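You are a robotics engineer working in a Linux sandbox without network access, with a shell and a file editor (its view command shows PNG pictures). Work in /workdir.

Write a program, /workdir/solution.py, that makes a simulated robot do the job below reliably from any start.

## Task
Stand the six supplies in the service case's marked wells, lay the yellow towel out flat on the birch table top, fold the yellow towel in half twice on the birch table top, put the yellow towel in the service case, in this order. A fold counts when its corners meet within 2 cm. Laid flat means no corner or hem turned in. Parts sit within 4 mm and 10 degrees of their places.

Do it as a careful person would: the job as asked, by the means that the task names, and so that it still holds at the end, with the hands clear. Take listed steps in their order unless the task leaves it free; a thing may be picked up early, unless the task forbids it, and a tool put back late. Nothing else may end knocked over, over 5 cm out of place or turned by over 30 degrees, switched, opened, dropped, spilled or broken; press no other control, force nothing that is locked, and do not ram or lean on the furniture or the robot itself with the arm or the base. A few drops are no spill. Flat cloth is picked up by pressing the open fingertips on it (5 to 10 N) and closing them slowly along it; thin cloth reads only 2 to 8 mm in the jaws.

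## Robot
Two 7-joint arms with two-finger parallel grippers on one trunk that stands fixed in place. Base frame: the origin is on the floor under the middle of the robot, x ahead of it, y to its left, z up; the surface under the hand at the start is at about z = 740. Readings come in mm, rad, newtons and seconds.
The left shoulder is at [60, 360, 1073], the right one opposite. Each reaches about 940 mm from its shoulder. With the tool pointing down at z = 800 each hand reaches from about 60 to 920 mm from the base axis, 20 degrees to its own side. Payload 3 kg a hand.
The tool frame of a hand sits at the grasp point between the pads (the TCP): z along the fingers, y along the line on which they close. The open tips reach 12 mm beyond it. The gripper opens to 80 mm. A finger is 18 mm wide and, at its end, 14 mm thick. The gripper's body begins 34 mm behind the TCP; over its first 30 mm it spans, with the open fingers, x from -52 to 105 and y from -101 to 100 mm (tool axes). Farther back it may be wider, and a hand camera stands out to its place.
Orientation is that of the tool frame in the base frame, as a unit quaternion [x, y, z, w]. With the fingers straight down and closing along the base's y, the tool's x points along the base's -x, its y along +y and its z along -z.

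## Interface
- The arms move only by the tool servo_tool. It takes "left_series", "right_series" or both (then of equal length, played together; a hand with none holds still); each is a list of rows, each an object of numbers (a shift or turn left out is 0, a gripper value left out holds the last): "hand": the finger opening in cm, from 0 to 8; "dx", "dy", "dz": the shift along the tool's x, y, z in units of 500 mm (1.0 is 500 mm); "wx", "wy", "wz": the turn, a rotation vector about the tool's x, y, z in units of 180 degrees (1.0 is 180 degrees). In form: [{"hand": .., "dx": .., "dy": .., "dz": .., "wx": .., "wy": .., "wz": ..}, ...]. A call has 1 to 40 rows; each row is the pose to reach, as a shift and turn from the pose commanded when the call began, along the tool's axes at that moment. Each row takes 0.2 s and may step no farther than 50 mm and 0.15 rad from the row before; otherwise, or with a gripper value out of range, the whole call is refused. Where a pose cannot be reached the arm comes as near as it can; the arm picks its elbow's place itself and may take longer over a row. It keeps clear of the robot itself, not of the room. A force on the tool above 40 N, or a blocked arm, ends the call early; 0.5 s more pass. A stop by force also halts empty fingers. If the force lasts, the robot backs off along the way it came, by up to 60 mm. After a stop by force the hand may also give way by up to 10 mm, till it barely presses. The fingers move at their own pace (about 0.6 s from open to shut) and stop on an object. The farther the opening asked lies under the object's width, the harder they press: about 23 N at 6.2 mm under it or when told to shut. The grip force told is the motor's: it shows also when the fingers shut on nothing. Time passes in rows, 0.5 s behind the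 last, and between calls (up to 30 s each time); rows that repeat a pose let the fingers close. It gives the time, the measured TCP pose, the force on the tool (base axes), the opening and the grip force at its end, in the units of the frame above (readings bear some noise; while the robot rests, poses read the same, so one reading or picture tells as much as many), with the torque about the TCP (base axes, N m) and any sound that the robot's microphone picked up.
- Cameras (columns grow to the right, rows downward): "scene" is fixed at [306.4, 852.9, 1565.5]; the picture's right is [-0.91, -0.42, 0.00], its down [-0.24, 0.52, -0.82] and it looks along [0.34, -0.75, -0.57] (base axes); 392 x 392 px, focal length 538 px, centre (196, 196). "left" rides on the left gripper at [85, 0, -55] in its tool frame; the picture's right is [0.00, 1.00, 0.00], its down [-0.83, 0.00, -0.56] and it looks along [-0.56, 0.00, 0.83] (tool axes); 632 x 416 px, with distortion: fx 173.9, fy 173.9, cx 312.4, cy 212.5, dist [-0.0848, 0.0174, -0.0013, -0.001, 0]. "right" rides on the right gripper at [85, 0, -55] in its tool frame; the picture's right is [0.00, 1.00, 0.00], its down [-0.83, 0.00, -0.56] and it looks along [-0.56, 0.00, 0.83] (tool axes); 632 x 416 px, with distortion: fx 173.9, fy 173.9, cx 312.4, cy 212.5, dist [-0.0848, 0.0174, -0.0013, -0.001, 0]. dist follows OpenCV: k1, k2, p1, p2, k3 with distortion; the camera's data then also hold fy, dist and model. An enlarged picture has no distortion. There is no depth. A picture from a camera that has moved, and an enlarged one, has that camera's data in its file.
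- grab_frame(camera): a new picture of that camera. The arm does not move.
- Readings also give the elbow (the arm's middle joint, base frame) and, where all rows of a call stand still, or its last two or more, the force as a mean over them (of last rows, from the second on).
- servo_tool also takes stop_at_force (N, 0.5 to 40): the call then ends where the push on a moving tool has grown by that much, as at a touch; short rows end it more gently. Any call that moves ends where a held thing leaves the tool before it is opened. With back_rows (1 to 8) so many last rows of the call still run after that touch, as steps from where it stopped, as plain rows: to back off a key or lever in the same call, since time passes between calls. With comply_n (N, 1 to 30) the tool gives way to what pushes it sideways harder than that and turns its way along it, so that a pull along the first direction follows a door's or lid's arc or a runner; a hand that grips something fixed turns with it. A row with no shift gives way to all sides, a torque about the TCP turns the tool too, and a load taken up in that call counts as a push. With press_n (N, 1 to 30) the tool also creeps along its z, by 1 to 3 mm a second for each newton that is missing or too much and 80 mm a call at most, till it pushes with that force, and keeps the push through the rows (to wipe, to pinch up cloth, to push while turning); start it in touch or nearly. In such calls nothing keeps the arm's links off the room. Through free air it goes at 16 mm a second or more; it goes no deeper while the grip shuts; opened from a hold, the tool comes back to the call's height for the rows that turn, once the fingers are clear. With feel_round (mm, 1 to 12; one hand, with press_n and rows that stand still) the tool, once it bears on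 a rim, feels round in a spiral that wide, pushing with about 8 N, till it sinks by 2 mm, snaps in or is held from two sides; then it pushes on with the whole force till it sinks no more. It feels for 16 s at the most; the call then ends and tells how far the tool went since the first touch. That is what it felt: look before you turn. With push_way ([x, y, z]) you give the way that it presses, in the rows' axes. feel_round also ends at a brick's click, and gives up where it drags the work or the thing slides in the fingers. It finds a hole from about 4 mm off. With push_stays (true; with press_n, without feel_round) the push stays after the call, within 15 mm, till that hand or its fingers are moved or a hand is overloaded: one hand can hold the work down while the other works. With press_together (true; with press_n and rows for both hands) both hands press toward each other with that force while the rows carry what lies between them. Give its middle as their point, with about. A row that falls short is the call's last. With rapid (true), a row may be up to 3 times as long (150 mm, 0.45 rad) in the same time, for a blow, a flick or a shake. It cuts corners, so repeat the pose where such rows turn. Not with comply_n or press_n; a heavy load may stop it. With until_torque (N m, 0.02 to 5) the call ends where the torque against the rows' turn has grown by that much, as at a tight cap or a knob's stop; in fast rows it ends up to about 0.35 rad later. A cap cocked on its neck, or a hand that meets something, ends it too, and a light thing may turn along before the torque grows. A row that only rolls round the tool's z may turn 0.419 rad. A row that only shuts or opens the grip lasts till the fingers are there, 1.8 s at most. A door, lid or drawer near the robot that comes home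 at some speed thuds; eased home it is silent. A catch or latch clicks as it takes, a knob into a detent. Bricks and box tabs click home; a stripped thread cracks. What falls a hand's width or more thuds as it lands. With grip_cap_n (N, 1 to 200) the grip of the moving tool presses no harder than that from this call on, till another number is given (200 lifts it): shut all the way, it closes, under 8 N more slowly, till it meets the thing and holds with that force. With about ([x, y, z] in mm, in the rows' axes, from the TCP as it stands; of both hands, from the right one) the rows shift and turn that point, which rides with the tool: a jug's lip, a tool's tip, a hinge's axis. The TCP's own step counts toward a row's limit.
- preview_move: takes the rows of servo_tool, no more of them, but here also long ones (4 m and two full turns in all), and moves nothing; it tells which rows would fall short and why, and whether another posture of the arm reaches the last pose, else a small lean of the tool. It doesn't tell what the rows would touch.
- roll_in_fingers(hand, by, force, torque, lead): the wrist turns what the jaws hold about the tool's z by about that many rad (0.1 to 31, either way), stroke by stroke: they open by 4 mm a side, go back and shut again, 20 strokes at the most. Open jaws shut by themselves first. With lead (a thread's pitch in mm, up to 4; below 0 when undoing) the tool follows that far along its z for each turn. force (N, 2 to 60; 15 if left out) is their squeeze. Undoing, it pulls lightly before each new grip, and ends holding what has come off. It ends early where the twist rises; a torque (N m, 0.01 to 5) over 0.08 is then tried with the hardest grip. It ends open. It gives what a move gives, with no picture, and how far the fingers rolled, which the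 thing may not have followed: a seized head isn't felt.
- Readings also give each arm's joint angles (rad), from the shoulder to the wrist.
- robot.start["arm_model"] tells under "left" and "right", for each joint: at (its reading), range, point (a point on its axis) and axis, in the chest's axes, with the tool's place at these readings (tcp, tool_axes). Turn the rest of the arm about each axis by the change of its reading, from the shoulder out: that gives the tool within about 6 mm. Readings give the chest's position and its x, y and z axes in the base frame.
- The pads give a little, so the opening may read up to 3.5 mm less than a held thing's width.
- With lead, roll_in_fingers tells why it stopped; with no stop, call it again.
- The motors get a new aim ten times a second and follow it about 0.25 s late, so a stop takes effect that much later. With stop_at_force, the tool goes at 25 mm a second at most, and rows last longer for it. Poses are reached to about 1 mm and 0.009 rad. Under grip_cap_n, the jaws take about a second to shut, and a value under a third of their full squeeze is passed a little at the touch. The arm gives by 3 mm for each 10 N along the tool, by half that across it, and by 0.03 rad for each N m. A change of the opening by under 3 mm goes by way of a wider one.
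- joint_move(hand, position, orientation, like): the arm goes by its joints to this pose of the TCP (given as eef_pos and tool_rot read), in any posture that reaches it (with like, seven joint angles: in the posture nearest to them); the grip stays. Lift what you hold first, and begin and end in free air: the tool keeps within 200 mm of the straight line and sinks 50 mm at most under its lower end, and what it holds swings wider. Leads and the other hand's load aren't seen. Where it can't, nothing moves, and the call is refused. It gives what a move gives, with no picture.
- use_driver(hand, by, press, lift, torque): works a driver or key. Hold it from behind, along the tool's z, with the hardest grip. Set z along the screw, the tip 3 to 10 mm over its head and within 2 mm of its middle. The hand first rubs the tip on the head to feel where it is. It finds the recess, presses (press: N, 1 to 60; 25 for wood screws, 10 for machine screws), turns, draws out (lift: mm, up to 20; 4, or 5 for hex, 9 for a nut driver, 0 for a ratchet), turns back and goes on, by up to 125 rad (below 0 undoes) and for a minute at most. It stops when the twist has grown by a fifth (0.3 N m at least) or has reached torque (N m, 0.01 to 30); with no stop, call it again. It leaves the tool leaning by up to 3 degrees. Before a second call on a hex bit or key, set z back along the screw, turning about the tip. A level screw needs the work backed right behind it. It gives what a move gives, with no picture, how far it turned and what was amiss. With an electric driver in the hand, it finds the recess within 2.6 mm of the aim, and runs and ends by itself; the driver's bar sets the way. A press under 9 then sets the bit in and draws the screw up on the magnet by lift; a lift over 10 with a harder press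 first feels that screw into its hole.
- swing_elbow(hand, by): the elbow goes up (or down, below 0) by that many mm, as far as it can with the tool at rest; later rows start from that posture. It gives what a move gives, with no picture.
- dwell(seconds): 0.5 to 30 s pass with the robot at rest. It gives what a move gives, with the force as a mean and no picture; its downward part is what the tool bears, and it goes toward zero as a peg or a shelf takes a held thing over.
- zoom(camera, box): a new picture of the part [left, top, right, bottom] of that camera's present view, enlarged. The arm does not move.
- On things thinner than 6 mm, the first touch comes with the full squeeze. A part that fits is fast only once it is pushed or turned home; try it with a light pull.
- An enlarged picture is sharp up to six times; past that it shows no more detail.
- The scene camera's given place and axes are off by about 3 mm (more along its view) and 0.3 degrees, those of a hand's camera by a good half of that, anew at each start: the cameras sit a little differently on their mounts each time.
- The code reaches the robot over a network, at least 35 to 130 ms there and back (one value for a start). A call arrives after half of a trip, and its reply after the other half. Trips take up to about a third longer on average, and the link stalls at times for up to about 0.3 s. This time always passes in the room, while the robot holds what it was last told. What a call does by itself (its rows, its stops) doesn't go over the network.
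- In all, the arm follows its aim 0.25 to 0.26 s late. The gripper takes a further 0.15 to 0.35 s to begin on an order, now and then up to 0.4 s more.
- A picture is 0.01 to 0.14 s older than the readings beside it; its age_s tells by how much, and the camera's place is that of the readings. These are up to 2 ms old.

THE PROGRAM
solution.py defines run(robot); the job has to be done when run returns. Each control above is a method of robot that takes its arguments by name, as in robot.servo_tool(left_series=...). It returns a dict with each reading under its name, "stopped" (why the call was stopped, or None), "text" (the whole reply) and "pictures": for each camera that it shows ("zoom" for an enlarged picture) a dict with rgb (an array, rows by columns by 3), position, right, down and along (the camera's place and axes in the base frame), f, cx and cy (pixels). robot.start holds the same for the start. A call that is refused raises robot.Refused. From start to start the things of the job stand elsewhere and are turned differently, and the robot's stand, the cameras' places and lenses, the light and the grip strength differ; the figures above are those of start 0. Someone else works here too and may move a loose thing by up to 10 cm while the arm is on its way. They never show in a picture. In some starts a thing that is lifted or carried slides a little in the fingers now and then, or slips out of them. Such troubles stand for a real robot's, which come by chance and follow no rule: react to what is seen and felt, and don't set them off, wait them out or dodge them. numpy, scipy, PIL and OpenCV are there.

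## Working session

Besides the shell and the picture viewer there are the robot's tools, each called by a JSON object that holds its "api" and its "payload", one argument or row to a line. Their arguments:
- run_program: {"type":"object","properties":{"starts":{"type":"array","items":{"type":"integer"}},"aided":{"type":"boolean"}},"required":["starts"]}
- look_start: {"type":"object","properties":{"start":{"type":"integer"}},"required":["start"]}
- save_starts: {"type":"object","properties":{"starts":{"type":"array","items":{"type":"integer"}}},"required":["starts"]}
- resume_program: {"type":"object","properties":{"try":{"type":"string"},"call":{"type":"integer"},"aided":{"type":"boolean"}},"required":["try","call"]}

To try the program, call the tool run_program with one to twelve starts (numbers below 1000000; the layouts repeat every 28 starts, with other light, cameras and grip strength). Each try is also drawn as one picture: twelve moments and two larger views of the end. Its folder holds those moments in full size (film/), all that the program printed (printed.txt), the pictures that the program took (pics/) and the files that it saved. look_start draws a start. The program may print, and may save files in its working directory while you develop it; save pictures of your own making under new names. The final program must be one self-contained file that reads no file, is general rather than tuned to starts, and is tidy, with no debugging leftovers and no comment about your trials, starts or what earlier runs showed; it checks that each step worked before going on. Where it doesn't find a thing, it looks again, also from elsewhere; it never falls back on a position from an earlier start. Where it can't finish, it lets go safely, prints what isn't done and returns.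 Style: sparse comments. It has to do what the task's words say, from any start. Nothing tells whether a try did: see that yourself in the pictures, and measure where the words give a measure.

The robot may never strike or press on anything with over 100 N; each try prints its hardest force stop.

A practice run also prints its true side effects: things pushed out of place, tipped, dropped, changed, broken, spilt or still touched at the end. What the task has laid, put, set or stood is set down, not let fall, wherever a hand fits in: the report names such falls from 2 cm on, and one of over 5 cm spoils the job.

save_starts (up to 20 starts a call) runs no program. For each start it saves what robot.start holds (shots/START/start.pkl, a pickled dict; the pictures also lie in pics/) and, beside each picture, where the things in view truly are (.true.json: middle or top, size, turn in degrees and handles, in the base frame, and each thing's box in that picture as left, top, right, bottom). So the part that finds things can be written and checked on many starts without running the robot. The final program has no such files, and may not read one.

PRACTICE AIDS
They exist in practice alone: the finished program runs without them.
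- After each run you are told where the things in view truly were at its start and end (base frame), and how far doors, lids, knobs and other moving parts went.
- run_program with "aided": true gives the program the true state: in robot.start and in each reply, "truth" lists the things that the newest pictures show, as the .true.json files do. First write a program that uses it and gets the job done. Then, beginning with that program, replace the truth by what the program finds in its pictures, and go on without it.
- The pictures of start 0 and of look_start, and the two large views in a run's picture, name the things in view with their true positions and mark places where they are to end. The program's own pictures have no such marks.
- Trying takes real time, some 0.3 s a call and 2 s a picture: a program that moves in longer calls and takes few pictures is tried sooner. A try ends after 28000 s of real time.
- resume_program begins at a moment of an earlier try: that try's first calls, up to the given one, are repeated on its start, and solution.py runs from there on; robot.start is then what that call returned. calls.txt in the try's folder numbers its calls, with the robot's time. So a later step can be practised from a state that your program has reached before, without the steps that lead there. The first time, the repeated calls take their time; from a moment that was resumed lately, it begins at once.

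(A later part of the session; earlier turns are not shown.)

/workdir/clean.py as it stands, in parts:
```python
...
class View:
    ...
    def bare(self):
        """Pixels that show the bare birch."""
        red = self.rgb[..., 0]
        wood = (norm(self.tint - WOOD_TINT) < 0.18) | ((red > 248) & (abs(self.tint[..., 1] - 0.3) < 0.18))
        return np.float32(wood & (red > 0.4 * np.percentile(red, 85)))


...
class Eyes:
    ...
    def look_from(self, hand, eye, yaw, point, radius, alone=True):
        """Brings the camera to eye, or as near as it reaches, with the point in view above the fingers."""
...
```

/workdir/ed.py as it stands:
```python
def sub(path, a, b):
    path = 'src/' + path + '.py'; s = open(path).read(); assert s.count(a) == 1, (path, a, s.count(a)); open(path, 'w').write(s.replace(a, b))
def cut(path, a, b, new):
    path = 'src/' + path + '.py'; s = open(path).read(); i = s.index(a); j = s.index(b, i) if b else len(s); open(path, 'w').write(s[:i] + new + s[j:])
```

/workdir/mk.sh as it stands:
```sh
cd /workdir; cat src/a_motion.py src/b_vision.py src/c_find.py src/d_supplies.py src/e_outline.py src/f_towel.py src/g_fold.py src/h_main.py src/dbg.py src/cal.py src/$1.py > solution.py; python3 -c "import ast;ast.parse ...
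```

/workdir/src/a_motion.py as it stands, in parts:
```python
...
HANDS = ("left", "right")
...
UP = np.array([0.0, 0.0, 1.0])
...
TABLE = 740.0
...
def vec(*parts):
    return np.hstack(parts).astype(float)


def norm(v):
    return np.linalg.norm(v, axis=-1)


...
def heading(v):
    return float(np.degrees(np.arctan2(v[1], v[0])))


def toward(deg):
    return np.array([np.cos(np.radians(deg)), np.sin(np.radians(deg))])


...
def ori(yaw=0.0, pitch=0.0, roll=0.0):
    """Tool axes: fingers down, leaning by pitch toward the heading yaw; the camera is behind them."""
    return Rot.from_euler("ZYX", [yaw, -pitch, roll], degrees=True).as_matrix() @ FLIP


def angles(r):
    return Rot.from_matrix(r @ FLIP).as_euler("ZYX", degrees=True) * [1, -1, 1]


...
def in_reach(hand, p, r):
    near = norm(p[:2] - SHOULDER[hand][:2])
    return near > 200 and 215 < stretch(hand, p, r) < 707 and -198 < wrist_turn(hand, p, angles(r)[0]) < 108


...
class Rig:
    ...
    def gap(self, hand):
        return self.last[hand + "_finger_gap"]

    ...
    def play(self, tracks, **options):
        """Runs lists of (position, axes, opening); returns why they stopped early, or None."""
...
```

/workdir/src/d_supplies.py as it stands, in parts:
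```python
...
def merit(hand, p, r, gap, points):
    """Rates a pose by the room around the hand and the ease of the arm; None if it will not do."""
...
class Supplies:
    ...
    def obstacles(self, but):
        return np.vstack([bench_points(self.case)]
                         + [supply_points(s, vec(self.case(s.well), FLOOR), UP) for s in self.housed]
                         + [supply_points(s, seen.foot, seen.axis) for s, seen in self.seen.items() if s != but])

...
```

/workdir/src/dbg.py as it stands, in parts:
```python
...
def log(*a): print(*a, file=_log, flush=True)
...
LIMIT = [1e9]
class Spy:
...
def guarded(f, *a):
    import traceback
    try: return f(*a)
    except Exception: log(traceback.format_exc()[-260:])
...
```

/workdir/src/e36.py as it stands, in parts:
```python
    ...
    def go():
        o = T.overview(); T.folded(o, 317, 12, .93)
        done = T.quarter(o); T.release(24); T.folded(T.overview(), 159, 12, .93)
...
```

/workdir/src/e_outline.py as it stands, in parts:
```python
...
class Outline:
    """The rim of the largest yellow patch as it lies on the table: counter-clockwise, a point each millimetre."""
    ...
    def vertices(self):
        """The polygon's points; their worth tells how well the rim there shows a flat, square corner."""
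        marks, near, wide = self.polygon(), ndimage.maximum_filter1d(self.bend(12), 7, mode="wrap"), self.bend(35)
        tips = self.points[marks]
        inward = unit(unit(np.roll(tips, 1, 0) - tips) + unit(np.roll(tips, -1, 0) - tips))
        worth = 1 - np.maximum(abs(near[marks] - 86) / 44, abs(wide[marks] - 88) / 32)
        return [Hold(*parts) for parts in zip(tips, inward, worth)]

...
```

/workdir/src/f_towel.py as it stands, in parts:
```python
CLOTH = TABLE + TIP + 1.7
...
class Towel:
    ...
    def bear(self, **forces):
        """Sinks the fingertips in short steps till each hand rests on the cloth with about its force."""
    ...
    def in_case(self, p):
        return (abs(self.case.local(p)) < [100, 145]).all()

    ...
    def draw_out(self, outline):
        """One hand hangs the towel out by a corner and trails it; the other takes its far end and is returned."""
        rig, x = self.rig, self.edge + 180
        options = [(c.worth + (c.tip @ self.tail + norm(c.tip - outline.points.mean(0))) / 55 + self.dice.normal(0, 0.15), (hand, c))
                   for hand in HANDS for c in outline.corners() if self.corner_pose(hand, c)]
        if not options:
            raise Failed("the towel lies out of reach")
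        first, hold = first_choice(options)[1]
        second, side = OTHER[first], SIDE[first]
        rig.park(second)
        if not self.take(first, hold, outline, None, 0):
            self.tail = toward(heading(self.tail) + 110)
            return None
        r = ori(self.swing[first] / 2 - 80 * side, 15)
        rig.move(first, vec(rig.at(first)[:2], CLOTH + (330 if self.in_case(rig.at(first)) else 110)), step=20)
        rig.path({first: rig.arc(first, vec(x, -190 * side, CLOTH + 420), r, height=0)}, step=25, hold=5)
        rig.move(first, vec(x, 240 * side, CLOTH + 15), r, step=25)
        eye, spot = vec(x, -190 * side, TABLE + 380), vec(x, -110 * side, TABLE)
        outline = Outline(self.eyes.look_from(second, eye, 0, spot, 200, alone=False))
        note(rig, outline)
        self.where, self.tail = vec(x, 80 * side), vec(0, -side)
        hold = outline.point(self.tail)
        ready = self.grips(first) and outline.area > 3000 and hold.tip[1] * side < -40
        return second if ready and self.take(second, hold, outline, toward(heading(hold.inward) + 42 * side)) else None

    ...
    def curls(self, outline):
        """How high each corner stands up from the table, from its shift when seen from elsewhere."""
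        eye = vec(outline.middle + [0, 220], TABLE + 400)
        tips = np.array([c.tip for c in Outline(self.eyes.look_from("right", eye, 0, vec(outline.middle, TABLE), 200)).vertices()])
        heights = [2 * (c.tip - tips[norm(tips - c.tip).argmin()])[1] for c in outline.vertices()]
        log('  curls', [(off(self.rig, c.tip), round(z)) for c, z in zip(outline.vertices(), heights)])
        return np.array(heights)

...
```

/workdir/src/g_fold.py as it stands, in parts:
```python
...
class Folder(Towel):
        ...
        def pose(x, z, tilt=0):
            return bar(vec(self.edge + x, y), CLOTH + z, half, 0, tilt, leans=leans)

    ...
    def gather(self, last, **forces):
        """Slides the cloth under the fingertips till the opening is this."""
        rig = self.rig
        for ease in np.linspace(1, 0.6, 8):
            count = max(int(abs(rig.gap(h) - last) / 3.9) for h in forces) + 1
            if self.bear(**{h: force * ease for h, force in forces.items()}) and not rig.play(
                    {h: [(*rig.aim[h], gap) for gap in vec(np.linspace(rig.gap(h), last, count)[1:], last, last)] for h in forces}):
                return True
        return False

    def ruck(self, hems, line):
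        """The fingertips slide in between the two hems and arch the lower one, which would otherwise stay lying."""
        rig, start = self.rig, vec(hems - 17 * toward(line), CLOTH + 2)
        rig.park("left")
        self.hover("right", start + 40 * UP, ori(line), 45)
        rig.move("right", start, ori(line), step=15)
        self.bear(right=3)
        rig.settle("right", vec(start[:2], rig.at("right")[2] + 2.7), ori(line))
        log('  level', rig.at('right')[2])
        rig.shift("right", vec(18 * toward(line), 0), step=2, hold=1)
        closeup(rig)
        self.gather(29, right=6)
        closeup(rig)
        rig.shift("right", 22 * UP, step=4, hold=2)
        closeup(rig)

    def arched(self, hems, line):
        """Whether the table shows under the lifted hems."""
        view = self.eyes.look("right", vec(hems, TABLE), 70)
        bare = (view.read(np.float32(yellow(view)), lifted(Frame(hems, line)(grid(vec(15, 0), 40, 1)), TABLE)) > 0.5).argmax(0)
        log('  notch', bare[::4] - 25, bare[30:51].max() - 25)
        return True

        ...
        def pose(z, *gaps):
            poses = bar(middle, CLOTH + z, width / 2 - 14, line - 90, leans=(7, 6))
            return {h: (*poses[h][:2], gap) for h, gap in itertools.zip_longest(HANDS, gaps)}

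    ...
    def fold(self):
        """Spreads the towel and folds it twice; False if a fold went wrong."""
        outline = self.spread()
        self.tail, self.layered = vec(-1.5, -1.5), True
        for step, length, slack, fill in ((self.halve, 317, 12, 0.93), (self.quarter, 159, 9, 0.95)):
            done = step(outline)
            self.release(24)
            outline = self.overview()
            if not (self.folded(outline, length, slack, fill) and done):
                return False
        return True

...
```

```bash
cd /workdir && python3 - <<'E'
from ed import *
sub('g_fold',"""bare[30:51].max() - 25)
        return True""","""bare[30:51].max() - 25)
        return bare[30:51].max() - 25 > 10""")
sub('g_fold','vec(18 * toward(line), 0), step=2','vec(16.5 * toward(line), 0), step=2')
sub('g_fold','(self.quarter, 159, 9, 0.95)','(self.quarter, 159, 9, 0.94)')
E
python3 build.py /tmp/s.py; awk 'length>130{print FILENAME":"FNR": "$0}' /tmp/s.py; cat src/d_supplies.py
```

```text
undefined {'trouble'}
unused defs []
long 643 133
long 785 144
long 1042 134
long 1045 131
long 1105 133
long 1142 135
long 1210 133
long 1258 131
long 1355 132
1525 lines
/tmp/s.py:643:             rates = [merit(hand, p, r, 2 * supply.radius + 14, points) for p, r in ((foot + offset, pick), (goal + along * UP, put))]
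/tmp/s.py:785:                    key=lambda way: norm(walls - (middle + 12 * way)[:2]).min() + 0.01 * norm(walls - (middle + 30 * way)[:2]).clip(0, 60).sum())
/tmp/s.py:1042:         options = itertools.product((48, 60, 75) if self.layered else (36, 46, 58), (0, 22, -22, 45, -45), (0, 10, -10, 19, -20, -30))
/tmp/s.py:1045:             p = vec(hold.tip + depth * hold.inward - 17 * np.sin(np.radians(2 * swing)) * toward(line + 90), CLOTH + abs(lean) / 9)
/tmp/s.py:1105:         options = [(c.worth + (c.tip @ self.tail + norm(c.tip - outline.points.mean(0))) / 55 + self.dice.normal(0, 0.15), (hand, c))
/tmp/s.py:1142:         rig.go({free: (rig.aim[free][0] + 70 * UP, None, None), keeper: (None, ori(angles(rig.aim[keeper][1])[0], 14), None)}, step=20)
/tmp/s.py:1210:             return next((x for x in np.linspace(limit, 450, 50) if all(in_reach(h, *p[:2]) for h, p in pose(x, *rest).items())), 450)
/tmp/s.py:1258:         tips = np.array([c.tip for c in Outline(self.eyes.look_from("right", eye, 0, vec(outline.middle, TABLE), 200)).vertices()])
/tmp/s.py:1355:                     {h: [(*rig.aim[h], gap) for gap in vec(np.linspace(rig.gap(h), last, count)[1:], last, last)] for h in forces}):
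Job = namedtuple("Job", "supply hand offset width pick put goal")


def hand_boxes(gap):
    """The hand as boxes in tool axes, for the half with y above zero."""
    g = gap / 2
    return np.array([[(-9.5, g, -6), (9.5, g + 14.5, TIP)], [(-10.5, g + 8, -15), (10.5, g + 21, -6)],
                     [(-11, g + 12, -34), (11, g + 26.5, -15)], [(-20, 0, -110), (20, 103, -34)],
                     [(-52, 0, -80), (-29, 17, -39)], [(20, 0, -80), (66, 8, -48)], [(66, 0, -80), (107, 16, -35)]])


def clearance(p, r, gap, points):
    local = (points[norm(points - p) < 170] - p) @ r
    local[:, 1] = abs(local[:, 1])
    boxes = hand_boxes(gap)[:, :, None]
    return norm(np.maximum(np.maximum(boxes[:, 0] - local, local - boxes[:, 1]), 0)).min(initial=50)


def supply_points(supply, foot, axis):
    circle = toward(np.arange(0, 360, 30)).T @ np.linalg.svd(axis[None])[2][1:]
    levels = [(supply.radius, z) for z in np.arange(supply.label + 5, 0, -9)]
    levels += [(supply.cap, supply.height), (supply.cap, supply.height - 9), (supply.cap / 3, supply.height)]
    return foot + np.vstack([radius * circle + z * axis for radius, z in levels])


def bench_points(case):
    """Room to keep out of: the case, the parts beside its wells and the leaflet that leans behind the supplies."""
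    x, y = grid(vec(0, 5), 400, 10).reshape(-1, 2).T
    inside = (abs(x) <= 100) & (abs(y) <= 145)
    z = np.select([x >= 245, (y >= 195) & (x > -70), inside & (abs(x) < 95) & (abs(y + 45) < 95), inside],
                  [TABLE + (x - 240) * 1.6, TABLE + np.where(x > 90, 64, 28), FLOOR - 2, RIM])
    return np.c_[case(np.c_[x, y]), z][z > 0]


def first_choice(options):
    return max(options, key=lambda option: option[0], default=(None, None))


def merit(hand, p, r, gap, points):
    """Rates a pose by the room around the hand and the ease of the arm; None if it will not do."""
    if not (in_reach(hand, p, r) and in_reach(hand, vec(p[:2], CRUISE), r)):
        return None
    room = clearance(p, r, gap, points)
    strain = 0.1 * max(stretch(hand, p, r) - 685, 0) + 0.004 * abs(wrist_turn(hand, p, angles(r)[0]) + 30)
    return 20 + min(room, 10) - strain - 0.035 * abs(angles(r)[1]) if room > 1.5 else None


class Supplies:
    def __init__(self, rig, eyes):
        self.rig, self.eyes = rig, eyes
        self.case = None
        self.housed = set()
        self.seen = {}

    def loose(self):
        return [s for s in SUPPLIES if s not in self.housed]

    def locate_case(self):
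        """Finds the case; a supply that no view shows in its well counts as loose again."""
        spots = [(650, 190), (650, -50), (650, 420), (480, 190), (780, 190), (480, -100), (600, -350)]
        looks = [(vec(spot) - [40, 0], vec(spot), 185) for spot in spots]
        if self.case:
            looks = [(self.case(x, y), self.case(0, 100), 130) for x, y in ((-130, 100), (-60, -30), (-90, 200))] + looks
        sure, sightings = set(), 0
        for eye, spot, radius in looks:
            hand = "left" if spot[1] > -60 else "right"
            view = self.eyes.look_from(hand, vec(eye, TABLE + 175 + radius), 0, vec(spot, DECK), radius)
            case, agreed = find_case(view, self.housed)
            log('case', case and (case.origin.round(1), round(case.yaw, 2)), len(agreed))
            if case:
                self.case, sure, sightings = case, sure | set(agreed), sightings + 1
                if self.housed <= sure or sightings == 3:
                    break
        if not sightings:
            raise Failed("the service case was not found")
        self.housed &= sure

    def survey(self, first=()):
        """Looks for the loose supplies, place by place, each place from two sides."""
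        places = [self.case(p) for p in ((160, 40), (130, -210), (10, -20), (160, 190), (-20, -300), (-200, 100),
                                         (-200, -150), (0, 250), (-200, 350), (-200, -400), (160, -90))]
        best = {s: best_of([]) for s in self.loose()}
        for spot in list(first) + places:
            if all(seen.score >= 0.47 for seen in best.values()):
                break
            hand = "left" if spot[1] > -30 else "right"
            views = [self.eyes.look_from(hand, vec(spot + [-90, y], TABLE + 290), 0, vec(spot, TABLE + 30), 150)
                     for y in (70, -70)]
            for supply in best:
                for find, handicap in ((find_standing, 0), (find_fallen, 0.1)):
                    if best[supply].score < 0.47:
                        seen = find(views, supply)
                        log('  see', supply.name, find.__name__, round(seen.score, 2), seen.score > .3 and (self.rig.robot.err(supply, seen.foot + seen.axis * supply.height / 2), seen.foot[2].round(), seen.axis.round(2)))
                        if seen.score > best[supply].score + handicap:
                            best[supply] = seen
        self.seen = {s: seen for s, seen in best.items() if seen.score > 0.38}

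    def obstacles(self, but):
        return np.vstack([bench_points(self.case)]
                         + [supply_points(s, vec(self.case(s.well), FLOOR), UP) for s in self.housed]
                         + [supply_points(s, seen.foot, seen.axis) for s, seen in self.seen.items() if s != but])

    def free_spot(self):
        """A bare patch of table that both hands reach."""
        middle = vec(400, 0)
        view = self.eyes.look_from("left", vec(middle, TABLE + 330), 0, vec(middle, TABLE), 230)
        places = grid(middle, 240, 4)
        bare = ndimage.median_filter(view.read(view.bare(), lifted(places, TABLE)) > 0.5, 3)
        worth = np.minimum(4 * ndimage.distance_transform_edt(bare), 135) - 0.15 * norm(places - middle)
        return places.reshape(-1, 2)[worth.argmax()]

    def plan_upright(self, supply, goal):
        """The hand, lean and headings with the most room around the supply and around its goal."""
        def best_axes(hand, p, lean, gap):
            rated = ((merit(hand, p, r, gap, points), r) for r in (ori(yaw, lean) for yaw in range(-180, 180, 10)))
            return first_choice(option for option in rated if option[0])

        points, options = self.obstacles(supply), []
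        slim = supply.cap < supply.radius - 2
        width = supply.cap + (supply.cap if slim else supply.radius)
        depths = (supply.height - supply.neck - 15.5,) if slim else (12, 4)
        for hand, depth, lean in itertools.product(HANDS, depths, (0, 8, -8, 16, -16, 24, -24, -34)):
            offset = (supply.height - depth) * UP
            here, pick = best_axes(hand, self.seen[supply].foot + offset, lean, width + 14)
            there, put = best_axes(hand, goal + offset, lean, width + 8) if here else (None, None)
            if there:
                options.append((here + there + 0.25 * depth, Job(supply, hand, offset, width, pick, put, goal)))
        return first_choice(options)[1]

    def plan_raise(self, supply):
        """Takes a lying supply at a slant, so that a quarter turn of the hand stands it up on the spot."""
        (_, foot, axis), points, options = self.seen[supply], self.obstacles(supply), []
        pick, put = ori(heading(axis), -48), ori(heading(axis), 42)
        along = max(0.55 * supply.height, 33)
        offset = along * axis + (max(supply.radius + 2, 17) + TABLE - foot[2] - along * axis[2]) * UP
        goal = vec((foot + offset)[:2], TABLE)
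        for hand in HANDS:
            rates = [merit(hand, p, r, 2 * supply.radius + 14, points) for p, r in ((foot + offset, pick), (goal + along * UP, put))]
            sideways = abs(np.sin(np.radians(wrist_turn(hand, goal, heading(axis)))))
            if all(rates) and sideways > 0.8 and self.case.local(goal)[0] < -200:
                options.append((sideways, Job(supply, hand, offset, 2 * supply.radius, pick, put, goal)))
        return first_choice(options)[1]

    def plan_lay(self, supply, spot):
        """Takes a fallen supply from above and lays it where there is room to raise it."""
        (_, foot, axis), points, options = self.seen[supply], self.obstacles(supply), []
        holds = [(z, supply.radius) for z in np.linspace(9, supply.label, 4)] + [(supply.height - 7, supply.cap)]
        for hand, (along, radius), flip, lean, roll, way in itertools.product(
                HANDS, holds, (0, 180), (0, 15, -15, -30), (0, 20, -20), (90, -90)):
            offset = along * axis + max(2, 16 - supply.radius + abs(roll) * 0.4) * UP
            pick = ori(heading(axis) + flip, lean, roll)
            bearing = heading(spot - SHOULDER[hand][:2]) + way
            put = ori(bearing + flip, lean)
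            rate = merit(hand, foot + offset, pick, 2 * radius + 8, points)
            if rate and in_reach(hand, vec(spot, TABLE), put):
                goal = vec(spot - along * toward(bearing), TABLE + supply.radius)
                rate -= 0.05 * abs(along - 0.45 * supply.height) + 0.15 * abs(roll)
                options.append((rate, Job(supply, hand, offset, 2 * radius, pick, put, goal)))
        return first_choice(options)[1]

    def next_job(self):
        loose = [s for s in self.loose() if s in self.seen]
        for supply in sorted(loose, key=lambda s: self.seen[s].axis[2] > 0.9):
            if self.seen[supply].axis[2] > 0.9:
                job = self.plan_upright(supply, vec(self.case(supply.well), FLOOR))
                if not job and self.case.local(self.seen[supply].foot)[0] > -150:
                    job = self.plan_upright(supply, vec(self.free_spot(), TABLE))
            else:
                job = self.plan_raise(supply) or self.plan_lay(supply, self.free_spot())
            if job:
                return job
        return None

    def pick(self, job):
        """Grips the supply; False if it or its neighbours are no longer where they were seen."""
        rig, supply, hand = self.rig, job.supply, job.hand
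        _, foot, axis = self.seen[supply]
        middle, opening = foot + 0.6 * supply.height * axis, job.width + 14
        rig.park(OTHER[hand])
        rig.travel(hand, vec((foot + job.offset)[:2], CRUISE), job.pick, 80, grip_cap_n=200)
        view = self.eyes.look(hand, middle, 125)
        for other in self.seen:
            seen = find_standing([view], other)
            if other != supply and seen.score > 0.6 and self.seen[other].axis[2] > 0.9:
                self.seen[other] = seen
        room = [clearance(foot + job.offset, job.pick, gap, self.obstacles(supply)) for gap in (opening, opening - 6)]
        opening -= 6 * (room[0] < 1.5)
        if max(room) < 0.5 or slide_supply([(view, view.likeness(supply.tint))], supply, foot, axis, 6).score < 0.25:
            return False
        over = job.offset + (supply.height * axis[2] - job.offset[2] + 17 if axis[2] > 0.9 else 35) * UP
        rig.move(hand, foot + over + 18 * UP, job.pick, opening, step=25)
        view = self.eyes.look(hand, middle, 60)
        score, foot, _ = slide_supply([(view, view.likeness(supply.tint))], supply, foot, axis, 9)
        log(' hover', round(score, 2), rig.robot.err(supply, foot + axis * supply.height / 2))
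        if score < 0.3:
            return False
        foot = foot + vec(0.6 * job.pick[:2, 0], 0)
        rig.settle(hand, foot + over, job.pick)
        if rig.move(hand, foot + job.offset, job.pick, step=4, stop_at_force=5):
            if norm(rig.at(hand) - foot - job.offset) > 5:
                return False
        else:
            rig.settle(hand, foot + job.offset, job.pick)
        rig.move(hand, gap=0)
        log(' shut', brief(rig, hand), job.width); inhand(rig, hand, supply)
        if abs(rig.gap(hand) - job.width + 1) > 4:
            rig.move(hand, gap=opening)
            return False
        return True

    def holding(self, job):
        return self.rig.gap(job.hand) > 8

    def carry(self, job, grip):
        """Takes the supply over its goal, no higher than the things on the way require."""
        rig, hand, points = self.rig, job.hand, self.obstacles(job.supply)
        start = rig.at(hand)[2] + 25
        upright = self.seen[job.supply].axis[2] > 0.9
        for z in np.arange(max(start, DECK + 28 + grip[2]) if upright else CRUISE - 30, CRUISE + 20, 8):
            way = rig.arc(hand, job.goal + grip, job.put, height=z)
            poses = [blend(a, b, t) for a, b in zip(way, way[1:]) for t in np.linspace(0, 1, 12)]
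            tall = points[points[:, 2] > z - grip[2] - 18, :2]
            if all(clearance(p, r, job.width, points) > 14 and norm(tall - p[:2]).min(initial=99) > job.supply.radius + 18
                   for p, r in poses):
                break
        rig.move(hand, way[0][0], step=12)
        return self.holding(job) and not rig.path({hand: way}, step=30) and self.holding(job)

    def let_go(self, job):
        self.rig.move(job.hand, gap=job.width + 8)
        self.rig.shift(job.hand, 50 * UP, step=12)

    def set_down(self, job, grip):
        rig, hand, supply = self.rig, job.hand, job.supply
        axis = job.put @ job.pick.T @ self.seen[supply].axis
        rig.move(hand, job.goal + grip + (18 - supply.height * min(axis[2], 0)) * UP, job.put, step=20)
        rig.move(hand, job.goal + grip - 6 * UP, job.put, step=2, stop_at_force=3)
        held = self.holding(job)
        self.let_go(job)
        self.seen[supply] = Sighting(1.0, job.goal, UP if axis[2] > 0.9 else vec(unit(axis[:2]), 0))
        return held

    def sink(self, job, seat):
        """Lowers the supply; where it meets the edge of its well, a light push lets it slide in."""
        rig, hand, before = self.rig, job.hand, np.inf
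        rig.move(hand, seat - 2 * UP, job.put, step=2.5, stop_at_force=4)
        log(' down', round(rig.at(hand)[2] - seat[2], 1))
        while self.holding(job) and 2 < rig.at(hand)[2] - seat[2] < before - 0.7:
            before = rig.at(hand)[2] - seat[2]
            rig.move(hand, hold=4, press_n=5, push_way=(-UP @ job.put).tolist())
            log(' down', round(rig.at(hand)[2] - seat[2], 1))
        return rig.at(hand)[2] - seat[2] < 13

    def insert(self, job, grip):
        rig, hand, well = self.rig, job.hand, job.goal[:2]
        found, score = find_ring(self.eyes.look(hand, vec(well, DECK), 55), job.supply, well, 6)
        log(' ring', round(score, 2), (found - well).round(1), (found - job.supply.well - rig.robot.all['service case']['centre'][:2]).round(1))
        if score < 0.35:
            rig.travel(hand, vec(well + 20 * toward(angles(job.put)[0]), CRUISE), job.put)
            found, score = find_ring(self.eyes.look(hand, vec(well, DECK), 55), job.supply, well, 9)
            if score < 0.35:
                return False
        rig.path({hand: [(vec(found, rig.at(hand)[2]), job.put, None), (vec(found, DECK + 18) + grip, None, None)]}, step=20)
        around = Frame(found, angles(job.put)[0])
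        for aside in ((0, 0), (1.3, 0), (-1.3, 0), (0, 1.3), (0, -1.3), (2.8, 0), (-2.8, 0)):
            rig.settle(hand, vec(around(aside), rig.at(hand)[2]), job.put)
            inhand(rig, hand, job.supply)
            seated = self.sink(job, vec(around(aside), FLOOR) + grip)
            if seated or not self.holding(job):
                break
            rig.shift(hand, 9 * UP, step=5)
        if not (seated and self.holding(job)):
            return False
        self.let_go(job)
        self.case = Frame(self.case.origin + (found - well) / 2, self.case.yaw)
        self.housed.add(job.supply)
        del self.seen[job.supply]
        return True

    def roll_free(self, supply):
        """Rolls a fallen supply under the closed fingertips, away from what hems it in."""
        rig, (_, foot, axis), points, options = self.rig, self.seen[supply], self.obstacles(supply), []
        middle = foot + 0.6 * supply.label * axis
        walls, top = points[points[:, 2] > middle[2], :2], middle + (supply.radius + TIP) * UP
        away = max((vec(toward(heading(axis) + turn), 0) for turn in (90, -90)),
                   key=lambda way: norm(walls - (middle + 12 * way)[:2]).min() + 0.01 * norm(walls - (middle + 30 * way)[:2]).clip(0, 60).sum())
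        for hand, turn, lean, back in itertools.product(HANDS, (0, 90, 180, -90), (0, 15, -15, -30), (10, 5, 0, -4, -8)):
            r, half = ori(heading(axis) + turn, lean * (turn % 180 == 0)), 9 if turn % 180 else 14
            stroke = [top - back * away, top + (back + 2 * half - 5) * away]
            rates = [merit(hand, p, r, 0, points) for p in stroke]
            if all(rates) and abs(back) < half - 3:
                options.append((min(rates) + 2 * (back + half), (hand, r, stroke)))
        if axis[2] > 0.9 or not options:
            return False
        hand, r, (start, end) = first_choice(options)[1]
        log('roll', supply.name, hand, start.round(), end.round(), angles(r).round())
        rig.park(OTHER[hand])
        rig.travel(hand, start + 20 * UP, r, 0)
        if rig.move(hand, start - 8 * UP, r, step=2, stop_at_force=3):
            rig.move(hand, hold=4, press_n=3, push_way=(-UP @ r).tolist())
            rig.shift(hand, end - start, step=3, hold=2)
        rig.shift(hand, 40 * UP, step=10)
        return True

    def do(self, job):
        grip = job.put @ job.pick.T @ job.offset
        if not self.pick(job):
            return False
        if self.carry(job, grip) and (self.insert if job.goal[2] == FLOOR else self.set_down)(job, grip):
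            return True
        if self.holding(job) and self.rig.gap(job.hand) < job.width + 3:
            back = job._replace(put=job.pick, goal=self.seen[job.supply].foot)
            self.rig.travel(job.hand, vec((back.goal + job.offset)[:2], CRUISE), job.pick)
            self.set_down(back, job.offset)
        else:
            self.housed.add(job.supply)
            self.rig.wait(3)
        return False

    def stow(self):
        self.survey()
        for _ in range(30):
            job = self.next_job()
            if job: log(job.supply.name, job.hand, job.offset.round(), angles(job.pick).round(), angles(job.put).round(), job.goal.round())
            if job and self.do(job):
                continue
            changed = [self.rig.at(job.hand)[:2]] if job else [self.seen[s].foot[:2] for s in self.seen if self.roll_free(s)]
            waiting = self.loose()
            self.locate_case()
            if not self.loose() or not changed and self.loose() == waiting:
                break
            self.survey(changed)
        if self.loose():
            raise Failed("not in their wells: " + ", ".join(s.name for s in self.loose()))
```

```bash
cd /workdir && cat src/b_vision.py src/c_find.py; cat wl.py; grep -h -m1 '^view' runs/083_*/log.txt | cut -c1-40
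```

```text
LENS = np.array([85.0, 0.0, -55.0])
LENS_AXES = np.array([[0.0, 1.0, 0.0], [-0.826, 0.0, -0.563], [-0.563, 0.0, 0.826]])
WOOD_TINT = np.array([0.2, 0.34])
PADS_SEEN = np.array([0.4, 29.5, 105.65])


def ramp(value, low, high):
    return np.clip((value - low) / (high - low), 0, 1)


def grid(centre, half, step):
    """Points of a square raster; the first index runs along x."""
    ticks = np.arange(-half, half + step / 2, step)
    return np.stack(np.meshgrid(ticks, ticks, indexing="ij"), -1) + centre[:2]


def lifted(xy, z):
    return np.concatenate([xy, np.full(np.shape(xy)[:-1] + (1,), float(z))], -1)


def tint_of(rgb):
    level = np.log(rgb.astype(np.float32) + 4)
    return level[..., :2] - level[..., 1:]


class View:
    """An undistorted picture with its camera."""

    def __init__(self, picture, offset, cast):
        self.rgb = np.asarray(picture["rgb"])
        self.axes = np.array([picture["right"], picture["down"], picture["along"]], float)
        self.origin = picture["position"] + offset @ self.axes
        self.f, self.middle = picture["f"], vec(picture["cx"], picture["cy"]) - 0.5
        self.tint = tint_of(cv2.GaussianBlur(self.rgb, (0, 0), 0.8)) - np.float32(cast)

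    def project(self, points):
        q = (points - self.origin) @ self.axes.T
        return self.middle + self.f * q[..., :2] / np.maximum(q[..., 2:], 1)

    def on_plane(self, pixels, z):
        ray = lifted((np.asarray(pixels, float) - self.middle) / self.f, 1) @ self.axes
        return self.origin + ray * (z - self.origin[2]) / ray[..., 2:]

    def read(self, image, points, outside=0.0):
        pixels = self.project(points)
        return ndimage.map_coordinates(image, [pixels[..., 1], pixels[..., 0]], order=1, cval=outside)

    def likeness(self, tint, least=0.55):
        """How far each pixel has this hue, with at least that share of its strength."""
        along, across = self.tint @ unit(tint), self.tint @ unit([-tint[1], tint[0]])
        stray = np.degrees(np.abs(np.arctan2(across, along)))
        width = 12 if min(tint) > 0.18 else 25
        return ramp(along / norm(tint), least - 0.15, least + 0.15) * ramp(stray, width + 4, width - 4)

    def bare(self):
        """Pixels that show the bare birch."""
        red = self.rgb[..., 0]
        wood = (norm(self.tint - WOOD_TINT) < 0.18) | ((red > 248) & (abs(self.tint[..., 1] - 0.3) < 0.18))
        return np.float32(wood & (red > 0.4 * np.percentile(red, 85)))


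def blobs(mask, count, least=25):
    """The pixels (column, row) of the largest patches."""
    _, labels, stats, _ = cv2.connectedComponentsWithStats(np.uint8(mask))
    largest = 1 + np.argsort(-stats[1:, 4])[:count]
    return [np.argwhere(labels == k)[:, ::-1] for k in largest if stats[k, 4] >= least]


class Eyes:
    def __init__(self, rig):
        self.rig = rig
        self.offset = {h: np.zeros(3) for h in HANDS}
        self.cast = {h: np.zeros(2) for h in HANDS}

    def snap(self, hand, low, high):
        """An enlarged picture between two corners, given as slopes from the optical axis."""
        lens = self.rig.robot.start["pictures"][hand]
        size = vec(np.shape(lens["rgb"])[1::-1])
        low, high = (vec(lens["cx"], lens["cy"]) + lens["f"] * vec(corner) for corner in (low, high))
        low = np.clip(low, 0, size - 40)
        box = vec(low, np.clip(high, low + 40, size))
        reply = self.rig.robot.zoom(camera=hand, box=[int(b) for b in box])
        return View(reply["pictures"]["zoom"], self.offset[hand], self.cast[hand])

    def look(self, hand, point, radius):
        p, r = self.rig.pose(hand)
        q = LENS_AXES @ (r.T @ (point - p) - LENS)
        slope, half = np.arctan2(q[:2], q[2]), np.arctan2(radius, np.hypot(q[:2], q[2]))
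        return self.snap(hand, *np.tan(np.clip([slope - half, slope + half], -1.2, 1.2)))

    def look_from(self, hand, eye, yaw, point, radius, alone=True):
        """Brings the camera to eye, or as near as it reaches, with the point in view above the fingers."""
        for _ in range(30):
            to = point - eye
            r = ori(yaw, np.clip(np.degrees(np.arctan2(to[:2] @ toward(yaw), -to[2])) - 20, -35, 25))
            if stretch(hand, eye - r @ LENS, r) < 690:
                break
            eye = eye + vec(15 * unit(SHOULDER[hand][:2] - eye[:2]), 0)
        if alone:
            self.rig.park(OTHER[hand])
        self.rig.travel(hand, eye - r @ LENS, r, 80)
        return self.look(hand, point, radius)

    def calibrate(self, hand):
        """Over bare table: the colour cast from the wood, the camera's seat from the open fingertips."""
        view = self.snap(hand, (-0.55, -0.2), (0.55, 0.5))
        u, v = np.meshgrid(np.arange(0.28, 0.5, 0.0005), np.arange(0.18, 0.4, 0.0005))
        inner, top = [], []
        for side in (-1, 1):
            red = view.read(np.float32(view.rgb[..., 0]), view.origin + 100 * np.dstack([side * u, v, u * 0 + 1]) @ view.axes)
            dark, light = np.percentile(red, [5, 70])
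            parts, _ = ndimage.label(red < (dark + light) / 2)
            pad = parts == np.bincount(parts[parts > 0], minlength=2).argmax()
            if light < 1.6 * dark or pad[0].any() or pad[:, 0].any():
                return False
            inner.append(u[0, np.argmax(pad.sum(0) > 30)])
            top.append(v[np.argmax(pad.sum(1) > 50), 0])
        depth = self.rig.gap(hand) / sum(inner)
        offset = PADS_SEEN - depth * vec((inner[1] - inner[0]) / 2, np.mean(top), 1)
        cast = np.median(view.tint[:len(view.tint) // 2].reshape(-1, 2), 0) - WOOD_TINT
        log('calib', hand, offset.round(2), cast.round(2))
        if norm(offset) > 15 or norm(cast) > 0.25:
            return False
        self.offset[hand], self.cast[hand] = offset, self.cast[hand] + cast
        return True


Supply = namedtuple("Supply", "name tint radius label neck cap height well")
SUPPLIES = (
    Supply("air duster", (-0.45, -0.5), 17.5, 67, 75, 10, 98, (64, 118.4)),
    Supply("screen cleaner", (-0.62, 0.55), 15, 55, 63, 8.7, 82, (2, 120.5)),
    Supply("swab tube", (0.2, 1.35), 10.5, 66, 73, 9.5, 85, (64, 76.4)),
    Supply("thermal paste", (0.65, 1.0), 13.5, 27, 34, 12.5, 46, (-58, 78)),
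    Supply("fan oil", (1.15, 0.15), 12, 39, 47, 7, 66, (-58, 120.5)),
    Supply("solder tube", (0.42, -0.63), 9, 53, 60, 8, 72, (2, 76.5)),
)
Sighting = namedtuple("Sighting", "score foot axis")
FLOOR, DECK, RIM = TABLE + 7, TABLE + 28.5, TABLE + 33


class Frame:
    """A place and a heading on the table."""

    def __init__(self, origin, yaw):
        self.origin, self.yaw = vec(origin)[:2], yaw
        self.axes = np.array([toward(yaw), toward(yaw + 90)])

    def __call__(self, *local):
        return self.origin + np.asarray(local[0] if len(local) == 1 else local, float) @ self.axes

    def local(self, points):
        return (np.asarray(points)[..., :2] - self.origin) @ self.axes.T

    @classmethod
    def through(cls, local, world):
        a, b = (np.asarray(p, float) @ [1, 1j] for p in (local, world))
        yaw = np.degrees(np.angle(np.sum((b - b.mean()) * np.conj(a - a.mean()))))
        return cls(np.mean(world, 0) - cls((0, 0), yaw)(np.mean(local, 0)), yaw)


def ring_score(view, shade, supply, places):
    circle = toward(np.arange(0, 360, 10)).T
    total = 0
    for extra, weight in ((2.3, 1), (-1.2, -1), (5.8, -1)):
        total = total + weight * view.read(shade, lifted(places[..., None, :] + (supply.radius + extra) * circle, DECK))
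    return np.clip(total, 0, 1).mean(-1)


def ring_shade(view, supply):
    light = view.rgb.max(-1).astype(np.float32)
    return view.likeness(supply.tint, 0.35) * light / np.maximum(ndimage.maximum_filter(light, 7), 1)


def find_ring(view, supply, near, reach):
    shade = ring_shade(view, supply)
    for half, step in ((reach, 1.5), (1.6, 0.2)):
        places = grid(near, half, step).reshape(-1, 2)
        score = ring_score(view, shade, supply, places)
        near = places[score.argmax()]
    return near, score.max()


def colour_edges(view, supply, foot, axis):
    """Points on the outline of a supply's label and cap, with their outward directions."""
    sight = unit(foot + axis * supply.height / 2 - view.origin)
    side = unit(np.cross(axis, sight))
    front = np.cross(axis, side)
    turn = np.radians(np.linspace(-75, 75, 9))[:, None]
    spoke, tangent = np.cos(turn) * front + np.sin(turn) * side, np.cos(turn) * side - np.sin(turn) * front
    upward = unit(np.cross(tangent, sight))
    upward *= np.sign(upward @ axis)[:, None]
    points, normals = [], []
    for radius, low, high, near in ((supply.radius, 5, supply.label, 1),
                                    (supply.cap, supply.neck + 1, supply.height, np.sign(sight @ axis))):
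        points += [radius * spoke + low * axis, near * radius * spoke + high * axis]
        normals += [-upward, upward]
        for way in (side, -side):
            points.append(radius * way + np.linspace(low + 2, high - 2, 9)[:, None] * axis)
            normals.append(np.tile(way, (9, 1)))
    return np.vstack(points), np.vstack(normals)


def outline_score(sights, supply, foot, axis, margin, shifts=0):
    score = 0
    for view, shade in sights:
        points, normals = colour_edges(view, supply, foot, axis)
        inside, outside = (view.read(shade, foot + shifts + points + way * margin * normals) for way in (-1, 1))
        score = score + (inside * (1 - outside)).mean(-1) / len(sights)
    return score


def slide_supply(sights, supply, foot, axis, reach):
    """Slides the supply's outline sideways till it matches the pictures best."""
    for half, step, margin in ((reach, 3, 4), (4, 1, 1.8), (1.2, 0.2, 0.9)):
        shifts = lifted(grid(np.zeros(2), half, step).reshape(-1, 1, 2), 0)
        score = outline_score(sights, supply, foot, axis, margin, shifts)
        foot = foot + shifts[score > score.max() - 0.005, 0].mean(0)
    return Sighting(outline_score(sights, supply, foot, axis, 1.8), foot, axis)


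def turn_supply(sights, supply, middle, yaw, rise):
    """Fits place and direction in space, which takes two views."""
    def pose(v):
        axis = vec(toward(v[3]) * np.cos(np.radians(v[4])), np.sin(np.radians(v[4])))
        return v[:3] - axis * supply.height / 2, axis

    best = vec(middle, yaw, rise)
    for margin in (5, 3, 1.8):
        simplex = np.vstack([best, best + 1.6 * margin * np.eye(5)])
        best = optimize.minimize(lambda v: -outline_score(sights, supply, *pose(v), margin), best, method="Nelder-Mead",
                                 options={"initial_simplex": simplex, "maxfev": 110}).x
    return Sighting(outline_score(sights, supply, *pose(best), 1.8), *pose(best))


def best_of(sightings):
    return max(sightings, key=lambda s: s.score, default=Sighting(0.0, None, None))


def find_standing(views, supply, z=TABLE):
    sights = [(view, view.likeness(supply.tint)) for view in views]
    return best_of(slide_supply(sights, supply, vec(view.on_plane(pixels.mean(0), z + share * supply.height)[:2], z), UP, 24)
                   for view, shade in sights for pixels in blobs(shade > 0.5, 5) for share in (0.4, 0.9))


def find_fallen(views, supply):
    sights = [(view, view.likeness(supply.tint)) for view in views]
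    guesses = []
    for view, shade in sights:
        for pixels in blobs(shade > 0.5, 5):
            for z, (yaw, rise), along in itertools.product(
                    TABLE + supply.radius + np.arange(0, 70, 12), [(y, 0) for y in range(0, 360, 20)] + [(0, 90)],
                    (0.12, -0.38)):
                axis = UP if rise else vec(toward(yaw), 0)
                middle = view.on_plane(pixels.mean(0), z) + along * supply.height * axis
                score = outline_score(sights, supply, middle - axis * supply.height / 2, axis, 5)
                guesses.append((score, middle, yaw, rise))
    guesses.sort(key=lambda guess: -guess[0])
    fits = [turn_supply(sights, supply, *guess[1:]) for guess in guesses[:6]]
    score, foot, axis = best_of(fit for fit in fits if TABLE - 6 < fit.foot[2] < TABLE + 90)
    if score and axis[2] > 0.9:
        foot, axis = foot + (axis - UP) * supply.height / 2, UP
    return Sighting(score, foot, axis)


def find_case(view, housed):
    """The case's frame, from its empty wells' rings and the supplies in the others, and the wells that bear it out."""
    marks = []
    for supply in SUPPLIES:
        if supply in housed:
            seen = find_standing([view], supply, FLOOR)
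            found = [(seen.foot[:2], seen.score)] if seen.score else []
        else:
            mask = ndimage.binary_closing(view.likeness(supply.tint, 0.35) > 0.5, iterations=2)
            found = [find_ring(view, supply, view.on_plane(pixels.mean(0), DECK), 15) for pixels in blobs(mask, 6)]
        log('   mark', supply.name, supply in housed, [round(float(f[1]), 2) for f in found if f[1] > .2])
        marks += [(supply, place) for place, score in found if score > 0.3]
    best = {}
    for (a, p), (b, q) in itertools.combinations(marks, 2):
        if a != b:
            frame = Frame.through([a.well, b.well], [p, q])
            best = max(best, {s: place for s, place in marks if norm(frame(s.well) - place) < 5}, key=len)
    if len(best) < 4:
        return None, []
    return Frame.through([s.well for s in best], list(best.values())), list(best)


import sys,re,glob
# compact towel log: wl.py NNN [start]
for d in sorted(glob.glob(f'runs/{sys.argv[1]}_start{sys.argv[2] if len(sys.argv)>2 else "*"}')):
    out=[]; on=False
    for l in open(d+'/log.txt'):
        l=l.strip()
        if l.startswith(('edge','view')): on=True
        if not on or l.startswith(('seen','rel','options','bear')) or 'changed by as much' in l: continue
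        m=re.match(r'view\[(\d+)\] t=\S+ area=(\S+) own=(\S+)',l)
        if m: l=f'\n [{m[1]}] {m[2]}' + (' z='+','.join(str(k[2]-741) for k in eval(m[3])) if float(m[2])>.9 else '')
        l=re.sub(r'pinch (.)[a-z]* ([0-9.]*) .*\] ',r'\1\2:',l)
        l=re.sub(r'smooth (.)\w+ (\S+) (\d+) (\S+).*',r'sm(\4)',l)
        l=re.sub(r'stopped in row.*?\((.)\w+ hand\).*limit at.*',r'F\1',l)
        l=re.sub(r'np.float64|[\'\[\]]|, (?=\()','',l) if l.startswith(('worth','curls')) else l
        l=l.replace('hand out of reach, approached as far as the arm can','OOR').replace('None','H')[:170]
        out.append(l)
    s=' '.join(out)
    s=re.sub(r'\n (\[\d+\] 0\.[0-3]\d+) (?!worth|folded)',r'\1 ',s)
    print('==',d,s)
view[152] t=256.2 area=0.193 own=[[778,-
view[155] t=235.6 area=0.219 own=[[678,-
view[179] t=276.2 area=0.312 own=[[710,-
view[157] t=230.1 area=0.210 own=[[715,-
view[146] t=206.2 area=0.299 own=[[707,-
view[252] t=406.1 area=0.239 own=[[697,-
```

```bash
cd /workdir && python3 - <<'E'
from ed import *
sub('d_supplies',"""        for hand in HANDS:
            rates = [merit(hand, p, r, 2 * supply.radius + 14, points) for p, r in ((foot + offset, pick), (goal + along * UP, put))]
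""","""        poses = (foot + offset, pick), (goal + along * UP, put)
        for hand in HANDS:
            rates = [merit(hand, p, r, 2 * supply.radius + 14, points) for p, r in poses]
""")
sub('d_supplies',"""        rig, (_, foot, axis), points, options = self.rig, self.seen[supply], self.obstacles(supply), []
        middle = foot + 0.6 * supply.label""","""        def room(way):
            near, far = (norm(walls - (middle + ahead * way)[:2]) for ahead in (12, 30))
            return near.min() + 0.01 * far.clip(0, 60).sum()

        rig, (_, foot, axis), points, options = self.rig, self.seen[supply], self.obstacles(supply), []
        middle = foot + 0.6 * supply.label""")
sub('d_supplies',"""for turn in (90, -90)),
                   key=lambda way: norm(walls - (middle + 12 * way)[:2]).min() + 0.01 * norm(walls - (middle + 30 * way)[:2]).clip(0, 60).sum())""","""for turn in (90, -90)), key=room)""")
sub('f_towel',"""        options = itertools.product((48, 60, 75) if self.layered else (36, 46, 58), (0, 22, -22, 45, -45), (0, 10, -10, 19, -20, -30))
        for depth, swing, lean in sorted(options, key=lambda o: 4 * o[0] + abs(o[1]) + abs(o[2])):
            line = heading(hold.inward)
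            p = vec(hold.tip + depth * hold.inward - 17 * np.sin(np.radians(2 * swing)) * toward(line + 90), CLOTH + abs(lean) / 9)
            p += 9 * UP * self.in_case(p)
""","""        line, depths = heading(hold.inward), (48, 60, 75) if self.layered else (36, 46, 58)
        options = itertools.product(depths, (0, 22, -22, 45, -45), (0, 10, -10, 19, -20, -30))
        for depth, swing, lean in sorted(options, key=lambda o: 4 * o[0] + abs(o[1]) + abs(o[2])):
            spot = hold.tip + depth * hold.inward - 17 * np.sin(np.radians(2 * swing)) * toward(line + 90)
            p = vec(spot, CLOTH + abs(lean) / 9 + 9 * self.in_case(spot))
""")
sub('f_towel',"""        rig, x = self.rig, self.edge + 180
        options = [(c.worth + (c.tip @ self.tail + norm(c.tip - outline.points.mean(0))) / 55""","""        rig, x, middle = self.rig, self.edge + 180, outline.points.mean(0)
        options = [(c.worth + (c.tip @ self.tail + norm(c.tip - middle)) / 55""")
sub('f_towel',"""        rig.go({free: (rig.aim[free][0] + 70 * UP, None, None), keeper: (None, ori(angles(rig.aim[keeper][1])[0], 14), None)}, step=20)
""","""        leaning = ori(angles(rig.aim[keeper][1])[0], 14)
        rig.go({free: (rig.aim[free][0] + 70 * UP, None, None), keeper: (None, leaning, None)}, step=20)
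""")
sub('f_towel',"""            return next((x for x in np.linspace(limit, 450, 50) if all(in_reach(h, *p[:2]) for h, p in pose(x, *rest).items())), 450)
""","""            places = np.linspace(limit, 450, 50)
            return next((x for x in places if all(in_reach(h, *p[:2]) for h, p in pose(x, *rest).items())), places[-1])
""")
sub('f_towel',"""        eye = vec(outline.middle + [0, 220], TABLE + 400)
        tips = np.array([c.tip for c in Outline(self.eyes.look_from("right", eye, 0, vec(outline.middle, TABLE), 200)).vertices()])
""","""        view = self.eyes.look_from("right", vec(outline.middle + [0, 220], TABLE + 400), 0, vec(outline.middle, TABLE), 200)
        tips = np.array([c.tip for c in Outline(view).vertices()])
""")
sub('g_fold',"""            if self.bear(**{h: force * ease for h, force in forces.items()}) and not rig.play(
                    {h: [(*rig.aim[h], gap) for gap in vec(np.linspace(rig.gap(h), last, count)[1:], last, last)] for h in forces}):
                return True
""","""            if self.bear(**{h: force * ease for h, force in forces.items()}):
                gaps = {h: vec(np.linspace(rig.gap(h), last, count)[1:], last, last) for h in forces}
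                if not rig.play({h: [(*rig.aim[h], gap) for gap in gaps[h]] for h in forces}):
                    return True
""")
E
python3 build.py /tmp/s.py
cat > src/e20.py <<'E'
_run = run
def run(robot):
    robot = Spy(robot); LIMIT[0] = 1200; guarded(_run, robot); log('END', robot.n)
E
cp -r src src_129; sh mk.sh e20
```

```text
undefined {'trouble'}
unused defs []
1532 lines
```

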